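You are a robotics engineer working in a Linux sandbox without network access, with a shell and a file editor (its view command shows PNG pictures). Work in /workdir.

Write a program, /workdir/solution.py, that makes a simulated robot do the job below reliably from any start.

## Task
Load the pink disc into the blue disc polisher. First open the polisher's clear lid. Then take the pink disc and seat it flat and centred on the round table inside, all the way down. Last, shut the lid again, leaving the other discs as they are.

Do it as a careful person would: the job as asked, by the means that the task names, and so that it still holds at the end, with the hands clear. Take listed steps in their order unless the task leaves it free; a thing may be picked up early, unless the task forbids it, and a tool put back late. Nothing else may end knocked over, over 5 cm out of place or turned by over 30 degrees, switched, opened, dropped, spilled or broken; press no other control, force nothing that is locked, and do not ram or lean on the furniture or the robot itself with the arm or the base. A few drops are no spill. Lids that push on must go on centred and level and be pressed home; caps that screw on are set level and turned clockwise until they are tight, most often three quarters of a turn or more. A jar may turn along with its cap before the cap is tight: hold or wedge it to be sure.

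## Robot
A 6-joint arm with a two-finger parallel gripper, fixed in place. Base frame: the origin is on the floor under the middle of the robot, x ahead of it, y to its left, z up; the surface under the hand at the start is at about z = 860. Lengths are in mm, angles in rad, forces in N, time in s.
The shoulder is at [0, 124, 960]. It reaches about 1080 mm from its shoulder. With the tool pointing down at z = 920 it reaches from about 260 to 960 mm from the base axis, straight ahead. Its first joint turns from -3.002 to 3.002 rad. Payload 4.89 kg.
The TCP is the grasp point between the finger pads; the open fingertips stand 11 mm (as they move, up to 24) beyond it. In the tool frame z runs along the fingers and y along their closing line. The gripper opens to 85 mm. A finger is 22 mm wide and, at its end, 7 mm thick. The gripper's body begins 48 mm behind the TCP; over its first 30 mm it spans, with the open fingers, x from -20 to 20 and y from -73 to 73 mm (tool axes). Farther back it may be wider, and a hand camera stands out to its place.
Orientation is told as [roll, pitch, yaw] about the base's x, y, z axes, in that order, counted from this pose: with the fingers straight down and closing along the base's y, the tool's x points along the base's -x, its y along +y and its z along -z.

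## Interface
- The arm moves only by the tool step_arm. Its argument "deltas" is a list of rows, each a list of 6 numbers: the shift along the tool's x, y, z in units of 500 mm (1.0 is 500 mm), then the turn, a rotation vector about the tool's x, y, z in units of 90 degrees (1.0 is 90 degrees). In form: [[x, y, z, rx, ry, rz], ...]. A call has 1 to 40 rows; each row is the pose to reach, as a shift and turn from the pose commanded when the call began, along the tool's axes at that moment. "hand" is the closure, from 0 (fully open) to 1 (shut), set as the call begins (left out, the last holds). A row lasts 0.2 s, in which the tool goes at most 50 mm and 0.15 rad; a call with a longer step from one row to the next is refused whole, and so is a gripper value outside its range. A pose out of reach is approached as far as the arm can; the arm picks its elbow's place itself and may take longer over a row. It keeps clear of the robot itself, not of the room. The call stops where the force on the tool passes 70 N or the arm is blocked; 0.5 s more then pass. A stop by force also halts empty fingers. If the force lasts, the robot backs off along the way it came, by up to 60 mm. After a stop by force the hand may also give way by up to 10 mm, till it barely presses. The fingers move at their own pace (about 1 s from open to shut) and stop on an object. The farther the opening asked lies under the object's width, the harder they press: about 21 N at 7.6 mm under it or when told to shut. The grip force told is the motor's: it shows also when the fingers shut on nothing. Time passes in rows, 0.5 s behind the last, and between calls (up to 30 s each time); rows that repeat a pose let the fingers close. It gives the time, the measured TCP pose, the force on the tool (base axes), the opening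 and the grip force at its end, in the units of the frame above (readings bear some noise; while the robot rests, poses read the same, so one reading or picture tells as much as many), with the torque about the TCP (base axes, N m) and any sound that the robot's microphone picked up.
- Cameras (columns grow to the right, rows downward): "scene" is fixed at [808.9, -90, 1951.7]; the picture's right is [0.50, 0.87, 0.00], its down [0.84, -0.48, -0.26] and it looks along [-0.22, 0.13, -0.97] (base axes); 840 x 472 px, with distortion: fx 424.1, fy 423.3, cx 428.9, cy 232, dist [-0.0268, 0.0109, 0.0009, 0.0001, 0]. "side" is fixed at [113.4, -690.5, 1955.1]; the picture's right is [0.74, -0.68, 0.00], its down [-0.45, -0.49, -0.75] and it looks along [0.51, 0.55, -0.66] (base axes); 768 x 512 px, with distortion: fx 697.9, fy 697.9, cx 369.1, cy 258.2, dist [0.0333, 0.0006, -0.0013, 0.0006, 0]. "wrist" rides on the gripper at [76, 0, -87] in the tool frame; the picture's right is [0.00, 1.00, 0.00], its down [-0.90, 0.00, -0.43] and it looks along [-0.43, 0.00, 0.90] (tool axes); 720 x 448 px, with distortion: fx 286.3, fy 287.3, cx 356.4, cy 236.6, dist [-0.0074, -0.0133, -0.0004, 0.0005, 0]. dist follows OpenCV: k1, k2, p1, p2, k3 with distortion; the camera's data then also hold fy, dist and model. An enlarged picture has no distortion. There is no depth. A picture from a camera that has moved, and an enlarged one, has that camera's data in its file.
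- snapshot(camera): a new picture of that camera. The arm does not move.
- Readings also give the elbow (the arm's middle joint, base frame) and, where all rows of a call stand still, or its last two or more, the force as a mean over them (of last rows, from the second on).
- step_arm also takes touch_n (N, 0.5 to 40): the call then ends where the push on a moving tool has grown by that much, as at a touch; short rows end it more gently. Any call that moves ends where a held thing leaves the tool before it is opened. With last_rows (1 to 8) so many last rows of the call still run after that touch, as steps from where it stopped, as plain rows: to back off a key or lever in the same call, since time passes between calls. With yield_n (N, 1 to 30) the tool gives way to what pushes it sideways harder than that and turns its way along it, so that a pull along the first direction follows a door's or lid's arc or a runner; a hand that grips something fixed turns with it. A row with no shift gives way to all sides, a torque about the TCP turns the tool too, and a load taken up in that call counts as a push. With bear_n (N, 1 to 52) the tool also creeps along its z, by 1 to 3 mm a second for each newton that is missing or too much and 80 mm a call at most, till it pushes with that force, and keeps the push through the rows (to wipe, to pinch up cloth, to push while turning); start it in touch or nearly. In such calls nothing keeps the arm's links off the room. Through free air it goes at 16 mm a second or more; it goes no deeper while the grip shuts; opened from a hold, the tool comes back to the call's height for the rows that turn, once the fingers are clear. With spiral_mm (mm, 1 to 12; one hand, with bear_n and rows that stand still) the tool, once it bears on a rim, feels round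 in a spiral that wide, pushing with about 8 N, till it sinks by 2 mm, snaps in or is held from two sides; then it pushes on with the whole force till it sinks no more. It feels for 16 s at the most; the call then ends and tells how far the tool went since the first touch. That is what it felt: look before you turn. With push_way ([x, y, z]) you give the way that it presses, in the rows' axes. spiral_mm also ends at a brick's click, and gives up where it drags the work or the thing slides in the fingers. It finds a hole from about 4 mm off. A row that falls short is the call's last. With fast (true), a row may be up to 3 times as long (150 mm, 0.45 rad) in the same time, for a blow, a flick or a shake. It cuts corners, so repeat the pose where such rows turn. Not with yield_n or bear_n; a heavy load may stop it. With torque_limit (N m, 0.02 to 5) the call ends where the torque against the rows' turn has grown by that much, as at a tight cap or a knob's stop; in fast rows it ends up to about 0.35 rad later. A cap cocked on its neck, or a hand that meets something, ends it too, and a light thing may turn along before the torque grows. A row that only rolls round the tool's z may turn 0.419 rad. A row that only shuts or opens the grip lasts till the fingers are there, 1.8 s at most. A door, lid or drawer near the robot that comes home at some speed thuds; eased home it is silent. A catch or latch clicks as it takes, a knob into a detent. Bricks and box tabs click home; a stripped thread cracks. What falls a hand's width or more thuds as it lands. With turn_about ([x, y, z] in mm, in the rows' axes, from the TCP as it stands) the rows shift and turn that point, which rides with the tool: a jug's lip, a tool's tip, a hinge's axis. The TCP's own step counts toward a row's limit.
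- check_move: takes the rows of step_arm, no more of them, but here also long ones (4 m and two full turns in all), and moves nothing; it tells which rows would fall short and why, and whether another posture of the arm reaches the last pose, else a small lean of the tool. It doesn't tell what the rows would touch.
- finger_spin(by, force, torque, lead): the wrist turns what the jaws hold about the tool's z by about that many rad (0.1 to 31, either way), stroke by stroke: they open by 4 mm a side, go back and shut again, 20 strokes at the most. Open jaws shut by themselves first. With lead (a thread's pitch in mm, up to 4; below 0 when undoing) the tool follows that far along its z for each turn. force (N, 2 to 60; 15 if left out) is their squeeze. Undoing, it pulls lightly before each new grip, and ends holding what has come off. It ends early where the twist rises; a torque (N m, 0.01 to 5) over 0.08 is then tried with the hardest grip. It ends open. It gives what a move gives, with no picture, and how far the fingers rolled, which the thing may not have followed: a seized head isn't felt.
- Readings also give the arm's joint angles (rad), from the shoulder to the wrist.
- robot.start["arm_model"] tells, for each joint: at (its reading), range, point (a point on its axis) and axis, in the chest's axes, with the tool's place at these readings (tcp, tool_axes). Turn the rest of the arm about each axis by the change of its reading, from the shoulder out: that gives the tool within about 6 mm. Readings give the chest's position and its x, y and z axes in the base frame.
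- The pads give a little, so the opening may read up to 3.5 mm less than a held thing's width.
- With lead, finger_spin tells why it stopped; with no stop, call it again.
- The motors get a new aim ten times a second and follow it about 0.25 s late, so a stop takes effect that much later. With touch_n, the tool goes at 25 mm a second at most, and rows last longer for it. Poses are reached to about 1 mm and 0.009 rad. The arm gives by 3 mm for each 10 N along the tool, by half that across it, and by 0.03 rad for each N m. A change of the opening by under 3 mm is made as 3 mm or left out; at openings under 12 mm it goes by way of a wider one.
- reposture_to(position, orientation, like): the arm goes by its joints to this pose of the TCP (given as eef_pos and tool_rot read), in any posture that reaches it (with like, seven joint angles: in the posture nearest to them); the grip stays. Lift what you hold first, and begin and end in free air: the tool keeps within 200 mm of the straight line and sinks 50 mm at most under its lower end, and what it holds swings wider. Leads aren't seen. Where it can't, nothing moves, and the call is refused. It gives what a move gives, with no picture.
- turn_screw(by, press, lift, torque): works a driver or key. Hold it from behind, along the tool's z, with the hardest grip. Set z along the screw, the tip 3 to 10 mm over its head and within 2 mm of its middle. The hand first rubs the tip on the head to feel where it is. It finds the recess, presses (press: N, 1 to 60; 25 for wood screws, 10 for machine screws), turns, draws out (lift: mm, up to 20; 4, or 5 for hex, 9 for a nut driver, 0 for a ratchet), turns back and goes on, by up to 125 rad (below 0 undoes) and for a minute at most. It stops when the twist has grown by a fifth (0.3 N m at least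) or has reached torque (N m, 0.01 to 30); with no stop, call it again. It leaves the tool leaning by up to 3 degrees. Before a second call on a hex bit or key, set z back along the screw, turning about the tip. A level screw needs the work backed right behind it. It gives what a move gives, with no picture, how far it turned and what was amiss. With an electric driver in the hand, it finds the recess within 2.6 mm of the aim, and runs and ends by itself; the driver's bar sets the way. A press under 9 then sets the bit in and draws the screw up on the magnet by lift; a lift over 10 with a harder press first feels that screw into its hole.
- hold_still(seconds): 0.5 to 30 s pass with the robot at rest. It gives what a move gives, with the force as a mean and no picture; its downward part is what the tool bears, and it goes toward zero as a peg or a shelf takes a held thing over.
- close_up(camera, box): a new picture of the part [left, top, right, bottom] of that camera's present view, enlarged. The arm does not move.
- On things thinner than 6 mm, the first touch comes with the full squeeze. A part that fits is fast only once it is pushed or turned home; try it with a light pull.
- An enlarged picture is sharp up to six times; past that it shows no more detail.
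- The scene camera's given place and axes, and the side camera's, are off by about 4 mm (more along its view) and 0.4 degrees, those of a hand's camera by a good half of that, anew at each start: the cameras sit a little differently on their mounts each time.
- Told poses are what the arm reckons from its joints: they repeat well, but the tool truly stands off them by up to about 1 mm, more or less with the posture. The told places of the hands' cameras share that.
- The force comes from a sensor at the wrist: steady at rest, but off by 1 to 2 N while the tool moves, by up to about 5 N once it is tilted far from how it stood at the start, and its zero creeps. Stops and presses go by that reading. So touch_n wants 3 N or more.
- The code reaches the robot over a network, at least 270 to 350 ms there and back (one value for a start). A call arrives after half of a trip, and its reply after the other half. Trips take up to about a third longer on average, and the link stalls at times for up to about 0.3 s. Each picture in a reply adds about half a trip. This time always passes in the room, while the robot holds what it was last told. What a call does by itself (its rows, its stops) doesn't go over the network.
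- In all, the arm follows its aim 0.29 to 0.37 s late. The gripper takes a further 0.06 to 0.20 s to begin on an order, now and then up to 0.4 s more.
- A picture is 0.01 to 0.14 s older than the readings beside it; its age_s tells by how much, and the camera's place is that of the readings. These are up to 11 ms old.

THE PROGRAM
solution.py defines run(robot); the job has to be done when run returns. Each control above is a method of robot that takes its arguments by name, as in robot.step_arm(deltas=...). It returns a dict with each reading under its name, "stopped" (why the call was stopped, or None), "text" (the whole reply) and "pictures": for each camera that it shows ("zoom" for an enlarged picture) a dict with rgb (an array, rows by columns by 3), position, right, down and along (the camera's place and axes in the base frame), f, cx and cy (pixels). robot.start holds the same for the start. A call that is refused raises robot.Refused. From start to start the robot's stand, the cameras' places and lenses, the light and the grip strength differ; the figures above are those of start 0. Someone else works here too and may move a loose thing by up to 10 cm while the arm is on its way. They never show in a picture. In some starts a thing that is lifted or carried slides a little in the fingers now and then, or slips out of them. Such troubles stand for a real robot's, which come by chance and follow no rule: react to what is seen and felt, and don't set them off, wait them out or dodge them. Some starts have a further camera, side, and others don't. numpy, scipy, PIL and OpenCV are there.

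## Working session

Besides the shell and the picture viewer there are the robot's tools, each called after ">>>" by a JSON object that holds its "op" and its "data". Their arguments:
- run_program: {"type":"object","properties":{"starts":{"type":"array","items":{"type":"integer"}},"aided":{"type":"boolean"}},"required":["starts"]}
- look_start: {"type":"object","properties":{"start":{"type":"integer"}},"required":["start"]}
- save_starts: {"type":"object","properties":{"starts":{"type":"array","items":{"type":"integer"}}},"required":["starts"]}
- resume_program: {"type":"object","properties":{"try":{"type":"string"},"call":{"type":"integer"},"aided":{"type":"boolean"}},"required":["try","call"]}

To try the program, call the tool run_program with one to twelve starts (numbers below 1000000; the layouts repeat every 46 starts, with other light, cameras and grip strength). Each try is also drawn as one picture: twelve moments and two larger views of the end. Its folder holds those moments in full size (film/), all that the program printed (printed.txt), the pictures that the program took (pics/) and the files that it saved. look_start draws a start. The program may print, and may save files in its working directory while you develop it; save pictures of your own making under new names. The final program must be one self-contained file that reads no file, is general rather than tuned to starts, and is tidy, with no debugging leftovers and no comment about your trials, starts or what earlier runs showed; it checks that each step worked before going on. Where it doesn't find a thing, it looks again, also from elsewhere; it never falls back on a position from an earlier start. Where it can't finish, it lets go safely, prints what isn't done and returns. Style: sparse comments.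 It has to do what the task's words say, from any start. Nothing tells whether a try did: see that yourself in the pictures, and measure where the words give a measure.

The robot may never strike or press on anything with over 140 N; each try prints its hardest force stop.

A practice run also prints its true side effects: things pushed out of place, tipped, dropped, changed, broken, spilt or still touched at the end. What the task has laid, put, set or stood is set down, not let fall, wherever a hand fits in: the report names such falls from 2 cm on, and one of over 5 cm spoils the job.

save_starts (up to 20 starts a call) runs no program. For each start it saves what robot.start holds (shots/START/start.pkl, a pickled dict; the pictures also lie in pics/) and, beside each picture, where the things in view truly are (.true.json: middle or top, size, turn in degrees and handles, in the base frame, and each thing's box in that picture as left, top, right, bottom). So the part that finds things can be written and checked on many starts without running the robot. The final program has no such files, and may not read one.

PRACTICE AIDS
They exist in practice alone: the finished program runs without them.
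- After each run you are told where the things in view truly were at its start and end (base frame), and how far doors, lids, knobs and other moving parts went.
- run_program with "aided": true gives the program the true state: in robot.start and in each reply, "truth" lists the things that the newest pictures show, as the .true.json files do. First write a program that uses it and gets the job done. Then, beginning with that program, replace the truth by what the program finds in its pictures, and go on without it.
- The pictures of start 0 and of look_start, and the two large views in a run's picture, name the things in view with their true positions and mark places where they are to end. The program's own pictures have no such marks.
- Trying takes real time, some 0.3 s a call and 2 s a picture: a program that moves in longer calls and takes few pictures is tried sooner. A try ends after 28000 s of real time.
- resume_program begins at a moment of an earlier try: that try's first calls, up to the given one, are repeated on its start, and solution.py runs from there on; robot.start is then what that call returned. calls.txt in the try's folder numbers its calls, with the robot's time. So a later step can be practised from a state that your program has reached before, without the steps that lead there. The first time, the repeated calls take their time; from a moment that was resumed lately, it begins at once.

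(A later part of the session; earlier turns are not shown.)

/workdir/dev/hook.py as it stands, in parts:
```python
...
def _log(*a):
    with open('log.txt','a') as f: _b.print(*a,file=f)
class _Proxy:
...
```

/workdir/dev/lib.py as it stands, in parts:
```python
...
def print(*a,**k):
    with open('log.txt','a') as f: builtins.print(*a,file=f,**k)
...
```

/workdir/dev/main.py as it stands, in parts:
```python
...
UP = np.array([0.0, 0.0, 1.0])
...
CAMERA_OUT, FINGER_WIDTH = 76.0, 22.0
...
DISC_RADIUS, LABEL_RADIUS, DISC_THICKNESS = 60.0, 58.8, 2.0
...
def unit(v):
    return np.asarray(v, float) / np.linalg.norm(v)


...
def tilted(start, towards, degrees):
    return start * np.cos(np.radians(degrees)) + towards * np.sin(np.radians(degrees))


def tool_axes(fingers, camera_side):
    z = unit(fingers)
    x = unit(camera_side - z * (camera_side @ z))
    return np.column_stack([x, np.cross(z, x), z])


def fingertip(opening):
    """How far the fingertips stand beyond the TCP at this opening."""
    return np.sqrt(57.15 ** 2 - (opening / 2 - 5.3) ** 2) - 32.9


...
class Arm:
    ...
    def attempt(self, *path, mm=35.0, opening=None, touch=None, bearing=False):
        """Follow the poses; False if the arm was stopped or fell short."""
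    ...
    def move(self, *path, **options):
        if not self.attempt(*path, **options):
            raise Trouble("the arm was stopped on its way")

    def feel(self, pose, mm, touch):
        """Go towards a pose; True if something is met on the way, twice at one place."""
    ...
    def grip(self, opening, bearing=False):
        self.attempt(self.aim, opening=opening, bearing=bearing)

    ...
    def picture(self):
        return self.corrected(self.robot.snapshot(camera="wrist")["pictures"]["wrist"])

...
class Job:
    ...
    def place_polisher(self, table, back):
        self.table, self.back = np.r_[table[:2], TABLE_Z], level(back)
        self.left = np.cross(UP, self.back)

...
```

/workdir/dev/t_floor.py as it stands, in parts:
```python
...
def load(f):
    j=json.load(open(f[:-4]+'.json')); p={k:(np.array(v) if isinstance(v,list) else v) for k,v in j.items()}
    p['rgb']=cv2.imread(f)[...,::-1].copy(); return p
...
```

>>> {"op": "resume_program", "data": {"try": "058_start6034", "call": 41, "aided": true}}

```text
start 6034: the program ran to its end; ended at 151 s after 24 calls; force stops 0; side effects: disc was dropped, not set down; picture: runs/059_start6034/film.png
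truly, at the start (base frame, mm): disc polisher lid middle [712.0, 118.0, 940.0], turned to -0.0 degrees (shut 0.0, open 100.0); disc middle [797.0, -193.0, 926.0], turned -45.0 degrees; disc polisher well top [714.0, 120.0, 917.0], turned -45.0 degrees; disc copier verify key middle [471.0, 217.0, 1037.0], slid to -0.0 (shut 0.0, open 3.0); disc copier copy key middle [414.0, 273.0, 1037.0], slid to -0.0 (shut 0.0, open 3.0); disc polisher repair key middle [603.0, 79.0, 939.0], slid to -0.0 (shut 0.0, open 3.0); disc polisher clean key middle [673.0, 9.0, 939.0], slid to -0.0 (shut 0.0, open 3.0); disc copier upper tray middle [481.0, 283.0, 968.0], slid to 0.0 (shut 0.0, open 150.0); disc copier middle [530.0, 333.0, 980.0], turned -45.0 degrees; disc polisher middle [700.0, 106.0, 897.0], turned -45.0 degrees; disc copier lower tray middle [481.0, 283.0, 898.0], slid to 0.0 (shut 0.0, open 150.0)
truly, at the end (base frame, mm): disc polisher lid middle [712.0, 118.0, 940.0], turned to -0.0 degrees (shut 0.0, open 100.0); disc middle [704.0, 123.0, 918.0], turned -180.0 degrees; disc polisher well top [714.0, 121.0, 917.0], turned -45.0 degrees; disc polisher repair key middle [603.0, 79.0, 939.0], slid to -0.0 (shut 0.0, open 3.0); disc polisher clean key middle [673.0, 9.0, 939.0], slid to -0.0 (shut 0.0, open 3.0); disc copier verify key middle [471.0, 217.0, 1037.0], slid to -0.0 (shut 0.0, open 3.0); disc polisher middle [700.0, 106.0, 897.0], turned -45.0 degrees; disc middle [734.0, -256.0, 926.0], turned -45.0 degrees; disc middle [765.0, -224.0, 926.0], turned -45.0 degrees; disc copier copy key middle [414.0, 273.0, 1037.0], slid to -0.0 (shut 0.0, open 3.0); disc middle [829.0, -161.0, 926.0], turned -45.0 degrees; disc copier upper tray middle [481.0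, 283.0, 968.0], slid to 0.0 (shut 0.0, open 150.0); disc stand middle [799.0, -191.0, 880.0], turned -45.0 degrees; disc middle [861.0, -129.0, 926.0], turned -45.0 degrees; disc copier lower tray middle [481.0, 283.0, 898.0], slid to 0.0 (shut 0.0, open 150.0); disc copier middle [530.0, 333.0, 980.0], turned -45.0 degrees
truly, parts that move: disc polisher lid turns from 0 (shut) to 100 (open) degrees: -0 at the start, -0 to 97.5 on the way, -0 at the end; disc copier verify key slides from 0 (shut) to 3 (open) mm: -0 at the start, -0 to -0 on the way, -0 at the end; disc copier copy key slides from 0 (shut) to 3 (open) mm: -0 at the start, -0 to -0 on the way, -0 at the end; disc polisher repair key slides from 0 (shut) to 3 (open) mm: -0 at the start, -0 to -0 on the way, -0 at the end; disc polisher clean key slides from 0 (shut) to 3 (open) mm: -0 at the start, -0 to -0 on the way, -0 at the end; disc copier upper tray slides from 0 (shut) to 150 (open) mm: 0 at the start, 0 to 0 on the way, 0 at the end; disc copier lower tray slides from 0 (shut) to 150 (open) mm: 0 at the start, 0 to 0 on the way, 0 at the end; transfer bench third top drawer slides from 0 (shut) to 400 (open) mm: 0 at the start, 0 to 0 on the way, 0 at the end
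```

```bash
cd /workdir; cut -c1-130 runs/059_start6034/log.txt | head -16; ls runs/059_start6034/pics | tail -4; python - <<'E'
import cv2,glob,numpy as np
fs=sorted(glob.glob('runs/059_start6034/pics/*_wrist.png'))[-2:]
cv2.imwrite('/tmp/m.png',np.hstack([cv2.imread(f) for f in fs]))
E
```

```text
1 run 83.6 [769.2  64.6 982.8] f [-0.7 -0.1  0.2] w 0.0 q6 0.742  
2 run 89.5 [770.2  64.1 961.2] f [-0.4  0.   1.1] w 0.0 q6 0.742 stopped in row 25: the force on the tool changed by as much as wa
3 run 91.1 [770.1  64.2 961.2] f [-0.5  0.   0.9] w 0.0 q6 0.742 stopped in row 4: the force on the tool changed by as much as was
DECK 17.796447534710182
4 run 92.8 [ 734.3   98.8 1033.3] f [-0.9  0.1  0.4] w 0.0 q6 0.799  
5 run 97.8 [ 703.8  130.5 1033.4] f [ 0.6 -0.2  0.4] w 0.0 q6 -1.716  
6 run 100.8 [648.  186.4 983.7] f [ 2.2 -0.3 -0.1] w 0.0 q6 -2.438  
7 run 104.0 [647.9 186.2 961.9] f [ 1.2  0.4 -0.2] w 0.0 q6 -2.438  
8 run 110.4 [667.4 166.7 961.7] f [ 1.2  0.4 -0.5] w 0.0 q6 -2.457  
9 run 112.0 [ 693.1  141.  1033.7] f [ 0.7  0.2 -0.6] w 0.0 q6 -2.492  
10 run 117.0 [ 714.4  120.4 1133.9] f [ 0.   0.2 -0.5] w 32.0 q6 -0.023  
11 run truth [([704.0, 122.0, 918.0], 180, -180.0)] [96.9]
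12 take_bar 120.9 [ 783.   228.5 1127.4] f [-1.1  0.   0.1] w 20.7 q6 0.986  
13 take_bar 122.1 [ 785.1  226.6 1123. ] f [-1.1  0.8  0.5] w 20.7 q6 0.981  
14 take_bar 124.8 [ 798.4  212.6 1087.5] f [-0.8  0.2  0.1] w 20.7 q6 0.965  
15 take_bar 127.1 [ 798.3  212.5 1087.7] f [-0.8  0.7  0.4] w 8.1 q6 0.972  
072_wrist.json
072_wrist.png
088_wrist.json
088_wrist.png
```

View /tmp/m.png

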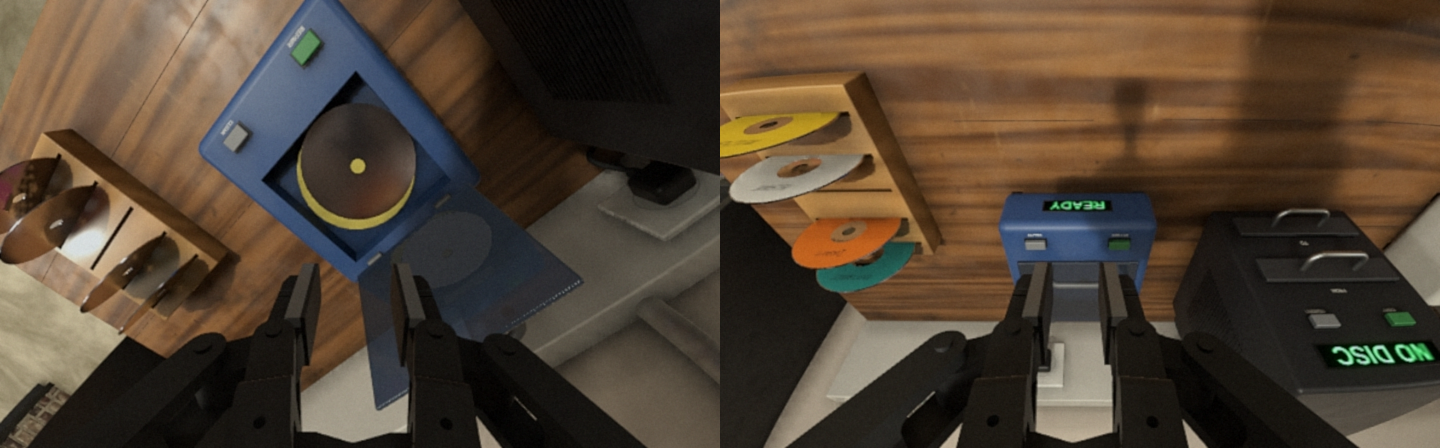

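```bash
cd /workdir/dev; python - <<'E'
import pickle,json,glob
s=pickle.load(open('/workdir/shots/3/start.pkl','rb'))
m=s['arm_model']; print([ (j['range']) for j in (m['joints'] if 'joints' in m else m) ] if not isinstance(m,str) else m)
for f in glob.glob('/workdir/shots/3/**/*scene*.true.json',recursive=True)[:1]:
    d=json.load(open(f)); d=d if isinstance(d,list) else d.get('things',d)
    for t in d:
        if t['name'] in('disc copier','disc polisher','disc stand','disc polisher table','disc polisher clean key','disc polisher lid'): print({k:v for k,v in t.items() if k!='box'})
    print([t for t in d if t['name']=='disc'][:1])
E
cat > exp_r2.py <<'E'

def white_balance(pic): return np.array([1.0, 1.0, 1.0])
def run(robot):
    r=_Proxy(robot); r.start=dict(robot.hold_still(seconds=0.5),pictures={'wrist':None}); job=Job(r); arm=job.arm
    job.place_polisher(np.array([714.3,120.2]),np.array([1,1,0.]))
    inward=unit(job.back+job.left); side=np.cross(UP,inward); corner=-inward
    axes = tool_axes(tilted(-UP, corner, 25), -corner * np.sign(corner @ job.back))
    inner_edge = fingertip(0) * axes[:, 2] - FINGER_WIDTH / 2 * tilted(corner, UP, 25)
    def at(radius, height): return job.table + radius * corner + height * UP - inner_edge, axes
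    radius=start=67
    arm.move(at(30, 90), at(start, 25), opening=0)
    for height in (-2.4, -0.8, -0.2, 0.4, 1.0, 1.6):
        arm.feel(at(radius, height), mm=3, touch=4)
        arm.attempt(at(50, height), mm=0.7, touch=3, bearing=True)
        reached = (arm.pos + inner_edge - job.table) @ corner
        if reached < DISC_RADIUS + 1.2: break
        radius = reached + 1
    arm.move(at(60, 3), mm=2); arm.move(at(60,30),at(30,90))
    def by_finger(forward, height, pitch, opening=32):
        axes = tool_axes(tilted(inward,-UP,pitch), side)
        tip = job.table + forward * inward + height * UP
        return tip - fingertip(opening) * axes[:, 2] + opening / 2 * axes[:, 1], axes
    def tip():
        t=arm.pos+fingertip(32)*arm.axes[:,2]-16*arm.axes[:,1]-job.table; _log('   tip',t@inward,t[2]); return t@inward,t[2]
    arm.move(by_finger(-55,80,85),by_finger(-55,10,85),opening=32); arm.picture()
    arm.feel(by_finger(-55,-4,85),mm=1,touch=3); f,h=tip()
    arm.attempt(by_finger(-42,h+0.1,85),mm=0.7,touch=4,bearing=True); f,h2=tip(); arm.picture()
    def under(slope,pitch,overlap,press=1.2):
        t=np.array([f+120+press,h-2.5*min(1,slope/15)])+120*tilted(np.array([-1,0]),np.array([0,1]),slope)+overlap*tilted(np.array([1,0]),np.array([0,-1]),pitch)
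        return by_finger(*t,pitch)
    arm.move(under(0,85,0),under(4,85,0),mm=1,bearing=True); tip(); arm.picture()
    arm.move(under(9,75,0),under(15,55,1),mm=2,bearing=True); tip(); arm.picture()
    arm.move(under(25,47,7),under(37,45,14),mm=3,bearing=True); tip(); arm.picture()
    arm.grip(0); arm.picture()
E
cat main.py hook.py exp_r2.py > ../solution.py; sed -n 50,54p ../runs/059_start6034/calls.txt
```

```text
50 110.4 s step_arm
51 112.0 s step_arm
52 117.0 s step_arm
53 117.3 s snapshot
54 120.9 s step_armTraceback (most recent call last):
  File "<stdin>", line 3, in <module>
TypeError: string indices must be integers, not 'str'
```

>>> {"op": "resume_program", "data": {"try": "059_start6034", "call": 53, "aided": true}}

```text
start 6034: the program ran to its end; ended at 169 s after 24 calls; force stops 0; side effects: disc was dropped, not set down; picture: runs/060_start6034/film.png
truly, at the start (base frame, mm): disc polisher lid middle [712.0, 118.0, 940.0], turned to -0.0 degrees (shut 0.0, open 100.0); disc middle [797.0, -193.0, 926.0], turned -45.0 degrees; disc polisher well top [714.0, 120.0, 917.0], turned -45.0 degrees; disc copier verify key middle [471.0, 217.0, 1037.0], slid to -0.0 (shut 0.0, open 3.0); disc copier copy key middle [414.0, 273.0, 1037.0], slid to -0.0 (shut 0.0, open 3.0); disc polisher repair key middle [603.0, 79.0, 939.0], slid to -0.0 (shut 0.0, open 3.0); disc polisher clean key middle [673.0, 9.0, 939.0], slid to -0.0 (shut 0.0, open 3.0); disc copier upper tray middle [481.0, 283.0, 968.0], slid to 0.0 (shut 0.0, open 150.0); disc copier middle [530.0, 333.0, 980.0], turned -45.0 degrees; disc polisher middle [700.0, 106.0, 897.0], turned -45.0 degrees; disc copier lower tray middle [481.0, 283.0, 898.0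], slid to 0.0 (shut 0.0, open 150.0)
truly, at the end (base frame, mm): disc polisher lid middle [779.0, 185.0, 1019.0], turned to 97.0 degrees (shut 0.0, open 100.0); disc middle [705.0, 123.0, 918.0], turned -180.0 degrees; disc polisher well top [714.0, 120.0, 917.0], turned -45.0 degrees; disc polisher table middle [714.0, 120.0, 914.0], turned to 0.5 degrees (shut 0.0, open 360.0); disc polisher middle [700.0, 106.0, 897.0], turned -45.0 degrees; disc polisher clean key middle [673.0, 9.0, 939.0], slid to -0.0 (shut 0.0, open 3.0); disc polisher repair key middle [603.0, 79.0, 939.0], slid to -0.0 (shut 0.0, open 3.0); disc polisher cord middle [865.0, 202.0, 876.0]; disc polisher plug middle [914.0, 222.0, 955.0], turned -45.0 degrees; disc copier verify key middle [471.0, 217.0, 1037.0], slid to -0.0 (shut 0.0, open 3.0); disc middle [861.0, -129.0, 926.0], turned -45.0 degrees; disc copier middle [530.0, 333.0, 980.0], turned -45.0 degrees; disc copier upper tray middle [481.0, 283.0, 968.0], slid to 0.0 (shut 0.0, open 150.0); disc middle [829.0, -161.0, 926.0], turned -45.0 degrees; disc copier plug middle [716.0, 420.0, 955.0], turned -45.0 degrees; disc copier lower tray middle [481.0, 283.0, 898.0], slid to 0.0 (shut 0.0, open 150.0)
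truly, parts that move: disc polisher lid turns from 0 (shut) to 100 (open) degrees: -0 at the start, -0 to 97 on the way, 97 at the end; disc copier verify key slides from 0 (shut) to 3 (open) mm: -0 at the start, -0 to -0 on the way, -0 at the end; disc copier copy key slides from 0 (shut) to 3 (open) mm: -0 at the start, -0 to -0 on the way, -0 at the end; disc polisher repair key slides from 0 (shut) to 3 (open) mm: -0 at the start, -0 to -0 on the way, -0 at the end; disc polisher clean key slides from 0 (shut) to 3 (open) mm: -0 at the start, -0 to -0 on the way, -0 at the end; disc copier upper tray slides from 0 (shut) to 150 (open) mm: 0 at the start, 0 to 0 on the way, 0 at the end; disc copier lower tray slides from 0 (shut) to 150 (open) mm: 0 at the start, 0 to 0 on the way, 0 at the end; disc polisher table turns from 0 (shut) to 360 (open) degrees: -0.1 at the start, -0.7 to 1 on the way, 0.5 at the end
```

```bash
cd /workdir; cut -c1-110 runs/060_start6034/log.txt
```

```text
1 run 123.3 [714.   52.7 968.4] f [-0.4  0.4  0. ] w 0.0 q6 -1.534  
2 run 126.4 [713.9  52.8 940.4] f [-0.3 -0.1  0.2] w 0.0 q6 -1.534  
3 run 128.8 [713.6  55.9 940.4] f [ 0.1 -0.6 -0.1] w 0.0 q6 -1.529 stopped in row 8: the force on the tool cha
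4 run 130.0 [713.4  54.8 942.4] f [ 0.2  0.  -0.5] w 0.0 q6 -1.539  
5 run 132.3 [714.6  57.2 942.4] f [ 0.  -0.9 -0.1] w 0.0 q6 -1.534 stopped in row 7: the force on the tool cha
6 run 133.4 [713.6  56.1 943.7] f [ 0.   0.2 -0.6] w 0.0 q6 -1.527  
7 run 137.1 [713.8  63.2 943.7] f [-0.3 -0.6  0. ] w 0.0 q6 -1.515 stopped in row 14: the force on the tool ch
8 run 138.4 [714.   60.2 946.4] f [-0.2  0.5 -1. ] w 0.0 q6 -1.52  
9 run 140.1 [ 714.1   90.  1033.4] f [-0.2  0.2 -0.5] w 0.0 q6 -1.48  
10 run 144.3 [713.7  79.1 951.2] f [ 0.3 -0.1 -0.1] w 32.0 q6 -0.122  
11 run truth [([705.0, 123.0, 918.0], 180, 180.0)] [96.9]
12 run 147.8 [713.8  79.3 943.7] f [0.7 0.2 0.9] w 32.0 q6 -0.122 stopped in row 11: the force on the tool cha
13 run 149.4 [714.7  79.  943.4] f [0.3 0.  0.9] w 32.0 q6 -0.122 stopped in row 3: the force on the tool chan
   tip -54.99711573737298 1.7890022626252176
14 run 154.2 [713.7  91.9 943.7] f [ 0.4 -0.3  0.3] w 32.0 q6 -0.091  
   tip -42.34223810927578 2.228350312513612
15 run truth [([705.0, 123.0, 918.0], 180, -180.0)] [97.0]
16 run 157.6 [713.5  93.4 950.7] f [ 0.7  0.2 -1. ] w 32.0 q6 -0.089  
   tip -40.84223810927578 9.228350312513612
17 run truth [([705.0, 123.0, 918.0], 180, -180.0)] [97.0]
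18 run 161.9 [714.3  83.8 974.6] f [ 1.1 -0.1  0. ] w 32.0 q6 -0.34  
   tip -36.31387465042289 29.385548301545782
19 run truth [([705.0, 123.0, 918.0], 180, -180.0)] [97.0]
20 run 166.4 [ 714.1  108.2 1006.4] f [ 1.6 -0.2  0.4] w 32.0 q6 -0.401  
   tip -7.169680565103732 61.60183881172941
21 run truth [([705.0, 123.0, 918.0], 180, -180.0)] [97.0]
22 run 168.8 [ 714.1  108.2 1006.2] f [ 1.2 -0.5  0.6] w 0.0 q6 -0.407  
23 run truth [([705.0, 123.0, 918.0], 180, -180.0)] [97.0]
```

```bash
cd /workdir; ls; ls dev; ls runs | tail -20; cmp dev/main.py dev/main_v8.py && echo same; wc -l dev/main.py
```

```text
dev
lst.py
m1.png
m2.png
pics
runs
shots
solution.py
start0
e1.py
e10.py
e2.py
e3.py
e4.py
e5.py
e6.py
e7.py
e8.py
e9.py
exp_n2.py
exp_n3.py
exp_n4.py
exp_n5.py
exp_n6.py
exp_nudge.py
exp_r1.py
exp_r2.py
hook.py
hook_bias.py
hook_drop.py
hook_move.py
hook_ov.py
hook_views.py
ik.py
lib.py
main.py
main_v1.py
main_v2.py
main_v3.py
main_v4.py
main_v5.py
main_v6.py
main_v7.py
main_v8.py
mont.py
ortho.py
set.pkl
t2.py
t3.py
t4.py
t_4041.py
t_5017.py
t_blue.py
t_cast.py
t_cast2.py
t_diff.py
t_ext.py
t_floor.py
t_look.py
t_margin.py
t_off.py
t_offline.py
t_ov.py
t_set.py
t_spot.py
t_tab.py
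vis0.py
057_start2
057_start3
057_start37
057_start4
057_start5
057_start6
058_start6026
058_start6027
058_start6028
058_start6029
058_start6030
058_start6031
058_start6032
058_start6033
058_start6034
058_start6035
058_start6036
058_start6037
059_start6034
060_start6034
same
803 dev/main.py
```

```bash
cd /workdir; sed -n 1,420p dev/main.py
```

```text
"""Open the disc polisher, lay the pink disc on its table and shut the lid."""
import cv2
import numpy as np
from scipy.optimize import least_squares
from scipy.spatial.transform import Rotation

UP = np.array([0.0, 0.0, 1.0])
TOOL_DOWN = np.diag([-1.0, 1.0, -1.0])
CAMERA_OUT, FINGER_WIDTH = 76.0, 22.0
# The dark gripper's tint in lamplight, and the offset that makes sRGB values scale with the light.
GRIPPER_TINT, SRGB_OFFSET = np.array([1.1, 1.0, 0.9]), 14.0

BENCH_Z = 860.0
TRAVEL_Z, TRAVEL_REACH = BENCH_Z + 300, 820.0

# The polisher; places are (towards its back, up) from the middle of the table's top.
BODY_LENGTH, BODY_WIDTH, BODY_MIDDLE = 230.0, 190.0, -20.0
TABLE_Z, TABLE_RADIUS, RECESS_HALF = BENCH_Z + 57, 62.0, 68.0
HINGE, BAR = (79.0, 20.0), (-64.0, 49.0)
KEY_Z, KEY_BEARING = TABLE_Z + 24, 155.2
LID_OPEN = 97.0

DISC_RADIUS, LABEL_RADIUS, DISC_THICKNESS = 60.0, 58.8, 2.0
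SLOT_FLOOR_Z, RACK_TOP_Z = BENCH_Z + 6, BENCH_Z + 40
# A disc's foot and lean: in a slot, upright on the rack, or against either neighbour.
RESTS = ((SLOT_FLOOR_Z, 0.0), (RACK_TOP_Z, 0.0), (RACK_TOP_Z - 4, 0.52), (RACK_TOP_Z - 4, -0.52))
DEEP_GRIP, RIM_GRIPS = 42.0, (80.0, 76.0, 72.0)
LIFT_Z = RACK_TOP_Z + 226
CENTRED, TOLERATED = 2.0, 4.0


class Trouble(Exception):
    """A step did not work."""


# ---------------------------------------------------------------- geometry

def unit(v):
    return np.asarray(v, float) / np.linalg.norm(v)


def level(v):
    return unit([v[0], v[1], 0.0])


def tilted(start, towards, degrees):
    return start * np.cos(np.radians(degrees)) + towards * np.sin(np.radians(degrees))


def tool_axes(fingers, camera_side):
    z = unit(fingers)
    x = unit(camera_side - z * (camera_side @ z))
    return np.column_stack([x, np.cross(z, x), z])


def fingertip(opening):
    """How far the fingertips stand beyond the TCP at this opening."""
    return np.sqrt(57.15 ** 2 - (opening / 2 - 5.3) ** 2) - 32.9


def has_tipped(normal):
    return abs(normal[2]) > 0.2


def along_disc(normal, lean):
    """Tool axes in a standing disc's plane, with the fingers leaning sideways."""
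    side = np.cross(UP, level(normal))
    down = np.cross(side, normal) if has_tipped(normal) else -UP
    return tool_axes(tilted(down, side, lean), side)


def close_views(centre, normal, lean):
    axes = along_disc(normal, lean)
    return [(centre + axes @ [-20, ahead, -above], axes) for ahead, above in ((110, 150), (35, 118))]


def grasp_path(centre, normal, lean, depth):
    """Poses clear of the disc, on it, half drawn out, upright above its foot, and over its neighbours."""
    axes, upright = along_disc(normal, lean), along_disc(level(normal), lean)
    side, _, down = along_disc(normal, 0).T
    pos = centre - depth * axes[:, 2]
    high = np.r_[(centre + DISC_RADIUS * down - depth * upright[:, 2])[:2], LIFT_Z - 50]
    top = high + 50 * (UP - np.sign(side @ centre) * side)
    return (pos - (117 - depth) * down, axes), (pos, axes), (pos + 50 * UP, axes), (high, upright), (top, upright)


def yaw_and_lean(axes):
    turn = Rotation.from_matrix(axes @ TOOL_DOWN)
    q = turn.as_quat(canonical=True)
    yaw = 2 * np.arctan2(q[2], q[3])
    return yaw, (Rotation.from_rotvec(-yaw * UP) * turn).as_rotvec()


def between(start, end, mm, rad):
    """Poses up to end, in steps of at most this size; the yaw never passes the wrist's stop."""
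    (yaw0, lean0), (yaw1, lean1) = yaw_and_lean(start[1]), yaw_and_lean(end[1])
    angle = np.hypot(yaw1 - yaw0, np.linalg.norm(lean1 - lean0))
    count = max(1, int(np.ceil(max(np.linalg.norm(end[0] - start[0]) / mm, angle / rad))))
    for k in np.arange(1, count + 1) / count:
        turn = (Rotation.from_rotvec((yaw0 + k * (yaw1 - yaw0)) * UP)
                * Rotation.from_rotvec(lean0 + k * (lean1 - lean0)))
        yield start[0] + k * (end[0] - start[0]), turn.as_matrix() @ TOOL_DOWN


# ---------------------------------------------------------------- arm

class Arm:
    def __init__(self, robot):
        self.robot = robot
        self.camera_error = np.zeros(3)
        self.colour_gains = white_balance(robot.start["pictures"]["wrist"])
        self.read(robot.start)
        self.aim = self.pos, self.axes

    def read(self, reply):
        self.pos = np.array(reply["eef_pos"], float)
        self.axes = Rotation.from_euler("xyz", reply["tool_rot"]).as_matrix() @ TOOL_DOWN
        self.opening = reply["grip_width"]

    def deltas(self, rows):
        """Poses as the robot takes them; a turn runs on past half a circle instead of flipping."""
        (pos, axes), deltas, last = self.aim, [], np.zeros(3)
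        for row_pos, row_axes in rows:
            turn = Rotation.from_matrix(axes.T @ row_axes).as_rotvec()
            if np.linalg.norm(turn - last) > np.pi:
                turn = turn - 2 * np.pi * unit(turn)
            deltas.append(np.r_[axes.T @ (row_pos - pos) / 500, turn / (np.pi / 2)].tolist())
            last = turn
        return deltas

    def rows(self, path, mm, rad=0.12):
        rows = [self.aim]
        for pose in path:
            rows += between(rows[-1], pose, mm, rad)
        return rows[1:]

    def attempt(self, *path, mm=35.0, opening=None, touch=None, bearing=False):
        """Follow the poses; False if the arm was stopped or fell short."""
        options = {}
        if opening is not None:
            options["hand"] = float(np.clip(1 - opening / 85, 0, 1))
        if touch is not None:
            options["touch_n"] = touch
        rows = self.rows(path, mm)
        batch = 20 if touch is None else 40
        for i in range(0, len(rows), batch):
            part = rows[i:i + batch]
            reply = self.robot.step_arm(deltas=self.deltas(part), **options)
            self.read(reply)
            pos, axes = part[-1]
            if reply["stopped"] or np.linalg.norm(self.pos - pos) > 7:
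                self.aim = self.pos, self.axes
                return False
            if not bearing:
                # Moves are relative, so draw the reckoned aim towards the readings.
                gap = Rotation.from_matrix(self.axes @ axes.T).as_rotvec()
                pos, axes = (pos + self.pos) / 2, Rotation.from_rotvec(gap / 2).as_matrix() @ axes
            self.aim = pos, axes
        return True

    def move(self, *path, **options):
        if not self.attempt(*path, **options):
            raise Trouble("the arm was stopped on its way")

    def feel(self, pose, mm, touch):
        """Go towards a pose; True if something is met on the way, twice at one place."""
        met = np.full(3, np.inf)
        for _ in range(4):
            if self.attempt(pose, mm=mm, touch=touch):
                return False
            if np.linalg.norm(self.pos - met) < 2:
                break
            met, mm = self.pos, min(mm, 2)
        return True

    def grip(self, opening, bearing=False):
        self.attempt(self.aim, opening=opening, bearing=bearing)

    def travel(self, pos, axes, opening=None):
        """Go to a pose by way of a height that clears the bench's things."""
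        here, now = self.aim
        height = max(TRAVEL_Z, pos[2])
        path = [(np.r_[pos[:2], height], axes), (pos, axes)]
        if here[2] < TRAVEL_Z - 10:
            drawn_in = here[:2] * min(1, TRAVEL_REACH / np.linalg.norm(here[:2]))
            upright = Rotation.from_rotvec(yaw_and_lean(now)[0] * UP).as_matrix() @ TOOL_DOWN
            path.insert(0, (np.r_[drawn_in, TRAVEL_Z], upright))
        self.move(*path, opening=opening)

    def reaches(self, *path):
        reply = self.robot.check_move(deltas=self.deltas(self.rows(path, np.inf, rad=1.5)))
        return "every row is in reach" in reply["text"]

    def corrected(self, pic):
        """A hand camera's picture without its colour cast and the error of its place."""
        return dict(pic, rgb=(pic["rgb"] + SRGB_OFFSET) * self.colour_gains - SRGB_OFFSET,
                    position=pic["position"] + self.axes @ self.camera_error, tool=self.axes)

    def picture(self):
        return self.corrected(self.robot.snapshot(camera="wrist")["pictures"]["wrist"])

    def close_up(self, pixel, half):
        box = [int(v) for v in (*(pixel - half), *(pixel + half))]
        return self.corrected(self.robot.close_up(camera="wrist", box=box)["pictures"]["zoom"])


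# ---------------------------------------------------------------- vision

def lens(pic):
    matrix = np.array([[pic["f"], 0, pic["cx"]], [0, pic.get("fy", pic["f"]), pic["cy"]], [0, 0, 1]])
    dist = pic.get("dist")
    return matrix, np.zeros(5) if dist is None else np.asarray(dist, float)


def camera_axes(pic):
    return np.column_stack([pic["right"], pic["down"], pic["along"]])


def project(pic, points):
    """Pixels of these points; those far out of view come out negative."""
    matrix, (k1, k2, p1, p2, k3) = lens(pic)
    local = (points - pic["position"]) @ camera_axes(pic)
    seen = local[..., 2] > 0.5 * np.linalg.norm(local, axis=-1)
    depth = np.where(seen, local[..., 2], np.inf)
    x, y = local[..., 0] / depth, local[..., 1] / depth
    r = x * x + y * y
    gain = 1 + r * (k1 + r * (k2 + r * k3))
    x, y = (x * gain + 2 * p1 * x * y + p2 * (r + 2 * x * x),
            y * gain + p1 * (r + 2 * y * y) + 2 * p2 * x * y)
    pixels = np.stack([x, y], -1) * matrix.diagonal()[:2] + matrix[:2, 2]
    return np.where(seen[..., None], pixels, -9)


def undistort(pic, pixels):
    return cv2.undistortPoints(np.asarray(pixels, float).reshape(-1, 1, 2), *lens(pic))[:, 0]


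def at_height(pic, pixel, z):
    ray = camera_axes(pic) @ np.r_[undistort(pic, pixel)[0], 1]
    return pic["position"] + ray * (z - pic["position"][2]) / min(ray[2], -1e-3)


def white_balance(pic):
    """Channel gains from the gripper, which fills the lower edge of the hand camera's picture."""
    band = np.asarray(pic["rgb"][-60:], float).reshape(-1, 3)
    grey = band[band.max(1) <= np.median(band.max(1))].mean(0) + SRGB_OFFSET
    return GRIPPER_TINT * grey.mean() / grey


def colour_mask(pic, colour):
    r, g, b = np.moveaxis(cv2.GaussianBlur(np.asarray(pic["rgb"], np.float32), (0, 0), 0.7), 2, 0)
    if colour == "blue":
        mask = (b > 1.08 * r + 3) & (b > 1.05 * g)
    elif colour == "green":
        mask = (g > 1.2 * r + 5) & (g > 1.15 * b + 5)
    elif colour == "yellow":
        mask = (g - b > 0.22 * r + 4) & (g > 0.68 * r) & (r > 0.8 * g)
    else:
        mask = (r - g > 0.2 * r + 8) & (b - g > -0.05 * r) & (r > 1.12 * b)
    return mask.astype(np.uint8)


def blobs(mask, least):
    """The pixels of each connected patch, largest first."""
    count, labels, stats, _ = cv2.connectedComponentsWithStats(mask)
    order = 1 + np.argsort(-stats[1:, cv2.CC_STAT_AREA])
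    return [np.argwhere(labels == i)[:, ::-1] for i in order[:8] if stats[i, cv2.CC_STAT_AREA] >= least]


def mask_near(pic, colour, centre, radius):
    """A colour's mask within the image of a ball."""
    eye = centre - pic["position"]
    right = unit(np.cross(eye, pic["down"]))
    down = unit(np.cross(eye, right))
    pixels = project(pic, np.array([centre + radius * tilted(right, down, a) for a in range(0, 360, 15)]))
    pixels = pixels[(pixels != -9).any(1)].astype(np.int32)
    ball = np.zeros(pic["rgb"].shape[:2], np.uint8)
    if len(pixels) > 2:
        cv2.fillConvexPoly(ball, cv2.convexHull(pixels), 1)
    return ball & colour_mask(pic, colour)


def patch_near(pic, colour, centre, radius, least=150, gap=1):
    mask = cv2.morphologyEx(mask_near(pic, colour, centre, radius), cv2.MORPH_OPEN, np.ones((3, 3)))
    found = blobs(cv2.morphologyEx(mask, cv2.MORPH_CLOSE, np.ones((1, gap))), least)
    if not found:
        return None
    # Leave out the dim glow that a coloured thing throws on its surroundings.
    brightness = pic["rgb"][found[0][:, 1], found[0][:, 0]].max(1)
    return found[0][brightness > 0.3 * np.percentile(brightness, 80)]


def plan_view(pic, colour, middle, half, step):
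    """A colour's mask mapped onto a level square, and that square's points."""
    span = np.arange(-half, half + step / 2, step)
    x, y = np.meshgrid(span, span)
    points = middle + np.stack([x, y, 0 * x], -1)
    pixels = project(pic, points).astype(np.float32)
    mask = colour_mask(pic, colour).astype(np.float32)
    return cv2.remap(mask, pixels[..., 0], pixels[..., 1], cv2.INTER_LINEAR), points


def spot_polisher(pic):
    """The rough middle and backward direction of the blue case, or None."""
    view, points = plan_view(pic, "blue", np.array([300, 0, TABLE_Z + 8]), 800, 5)
    x, y = np.meshgrid(np.arange(-190, 191, 5.0), np.arange(-190, 191, 5.0))
    best, found = 0.4, None
    for yaw in np.radians(np.arange(0, 360, 6)):
        along, across = x * np.cos(yaw) + y * np.sin(yaw), y * np.cos(yaw) - x * np.sin(yaw)
        outside = np.maximum(abs(along) - BODY_LENGTH / 2, abs(across) - BODY_WIDTH / 2)
        deck = (outside < 0) & (np.maximum(abs(along + BODY_MIDDLE), abs(across)) > RECESS_HALF + 10)
        around = (outside > 10) & (outside < 45)
        kernel = (deck / deck.sum() - 0.7 * around / around.sum()).astype(np.float32)
        score = cv2.filter2D(view, -1, kernel, borderType=cv2.BORDER_CONSTANT)
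        peak = np.unravel_index(score.argmax(), score.shape)
        if score[peak] > best:
            best, found = score[peak], (points[peak], np.array([np.cos(yaw), np.sin(yaw), 0]))
    return found


def measure_polisher(pic, near):
    """Middle and backward direction of the case from above; the green key marks its front."""
    middle, half = np.r_[near[:2], TABLE_Z + 8], 220
    view, _ = plan_view(pic, "blue", middle, half, 1)
    case = blobs(cv2.morphologyEx((view > 0.5).astype(np.uint8), cv2.MORPH_OPEN, np.ones((3, 3))), 5000)
    if not case:
        return None
    corners = cv2.boxPoints(cv2.minAreaRect(case[0].astype(np.float32))) - half
    short, long = sorted([corners[1] - corners[0], corners[2] - corners[1]], key=np.linalg.norm)
    if abs(np.linalg.norm(long) - BODY_LENGTH) > 18 or abs(np.linalg.norm(short) - BODY_WIDTH) > 18:
        return None
    centre, back = np.r_[corners.mean(0), 0], level(long)
    view, _ = plan_view(pic, "green", middle, half, 1)
    for patch in blobs((view > 0.5).astype(np.uint8), 100):
        key = np.r_[patch.mean(0) - half, 0] - centre
        if 70 < abs(key @ back) < 112 and 30 < abs(np.cross(key, back)[2]) < 75:
            return middle + centre, -np.sign(key @ back) * back
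    return None


def outline(pic, pixels):
    """A patch's outline, as the camera's place and the normals of planes that touch it."""
    hull = cv2.convexHull(pixels.astype(np.int32))[:, 0]
    angles = np.linspace(0, 2 * np.pi, 60, endpoint=False)
    ways = np.column_stack([np.cos(angles), np.sin(angles)])
    reach = undistort(pic, hull) @ ways.T
    ends = hull[reach.argmax(0)]
    inside = ((ends > 1) & (ends < np.array(pic["rgb"].shape[1::-1]) - 2)).all(1)
    normals = np.column_stack([ways, -reach.max(0)])[inside] @ camera_axes(pic).T
    return pic["position"], normals / np.linalg.norm(normals, axis=1, keepdims=True)


def overhang(view, centre, normal, radius):
    """How far a circle sticks out through each plane of an outline."""
    eye, planes = view
    return planes @ (centre - eye) + radius * np.sqrt(np.maximum(1 - (planes @ normal) ** 2, 1e-9))


def fit_standing(views, near, normal):
    """Centre, label normal and fit quality of a partly hidden disc, in the likeliest of its rests."""
    def pose(p):
        return p[:3], tilted(np.array([np.cos(p[3]), np.sin(p[3]), 0]), UP, np.degrees(p[4]))

    def misses(p):
        return np.concatenate([overhang(view, *pose(p), LABEL_RADIUS) for view in views])

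    def residuals(p, scale, foot, lean):
        miss = misses(p)
        # Where the disc is hidden it sticks out of its outline, which must cost little.
        miss = np.where(miss > 0, scale * np.tanh(miss / scale), miss / np.sqrt(1 + abs(miss) / 2))
        return np.r_[miss, (p[2] - DISC_RADIUS * np.cos(p[4]) - foot) / 2, (p[3] - yaw) * 2, (p[4] - lean) * 10]

    yaw, fits = np.arctan2(normal[1], normal[0]), []
    for foot, lean in RESTS:
        fit = np.r_[near[:2], foot + DISC_RADIUS * np.cos(lean), yaw, lean]
        for scale in (8, 3, 1.2):
            fit = least_squares(residuals, fit, args=(scale, foot, lean), x_scale=[1, 1, 1, 0.02, 0.02]).x
        centre, face = pose(fit)
        faces_us = all(face @ (eye - centre) > 0 for eye, _ in views)
        quality = faces_us * np.mean(abs(misses(fit)) < 1.5)
        fits.append((centre, face, quality if foot == SLOT_FLOOR_Z else 0.9 * quality))
    return max(fits, key=lambda fit: fit[2])


def fit_lying(view, centre, radius):
    """Centre of a circle that lies flat at the height of the given one, else None."""
    fit = least_squares(lambda p: overhang(view, p, UP, radius), centre, loss="soft_l1", f_scale=0.5)
    if np.median(abs(fit.fun)) > 1 or abs(fit.x[2] - centre[2]) > 11:
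        return None
    eye = view[0]
    return eye + (fit.x - eye) * (centre[2] - eye[2]) / (fit.x[2] - eye[2])


def fit_offset(pic, near):
    """How far the lying disc is from the table's middle, by the rim that shows around it."""
    label = patch_near(pic, "pink", near, 80)
    if label is None:
        return None
    rim = np.argwhere(cv2.morphologyEx(mask_near(pic, "yellow", near, 74), cv2.MORPH_OPEN, np.ones((2, 2))))
    disc, both = outline(pic, label), outline(pic, np.vstack([label, rim[:, ::-1]]))

    def residuals(p):
        centre, table = p[:3], p[:3] - np.r_[p[3:], DISC_THICKNESS]
        outer = np.maximum(overhang(both, table, UP, TABLE_RADIUS), overhang(both, centre, UP, LABEL_RADIUS))
        return np.r_[overhang(disc, centre, UP, LABEL_RADIUS), outer]

    return np.r_[least_squares(residuals, np.r_[near, 0, 0], loss="soft_l1", f_scale=0.3).x[3:], 0]


# ---------------------------------------------------------------- the job

class Job:
    def __init__(self, robot):
        self.robot = robot
        self.arm = Arm(robot)
        self.table = self.back = self.left = None
        self.lid_angle = 0.0
        self.grasp = None
        self.disc_taken = False
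```

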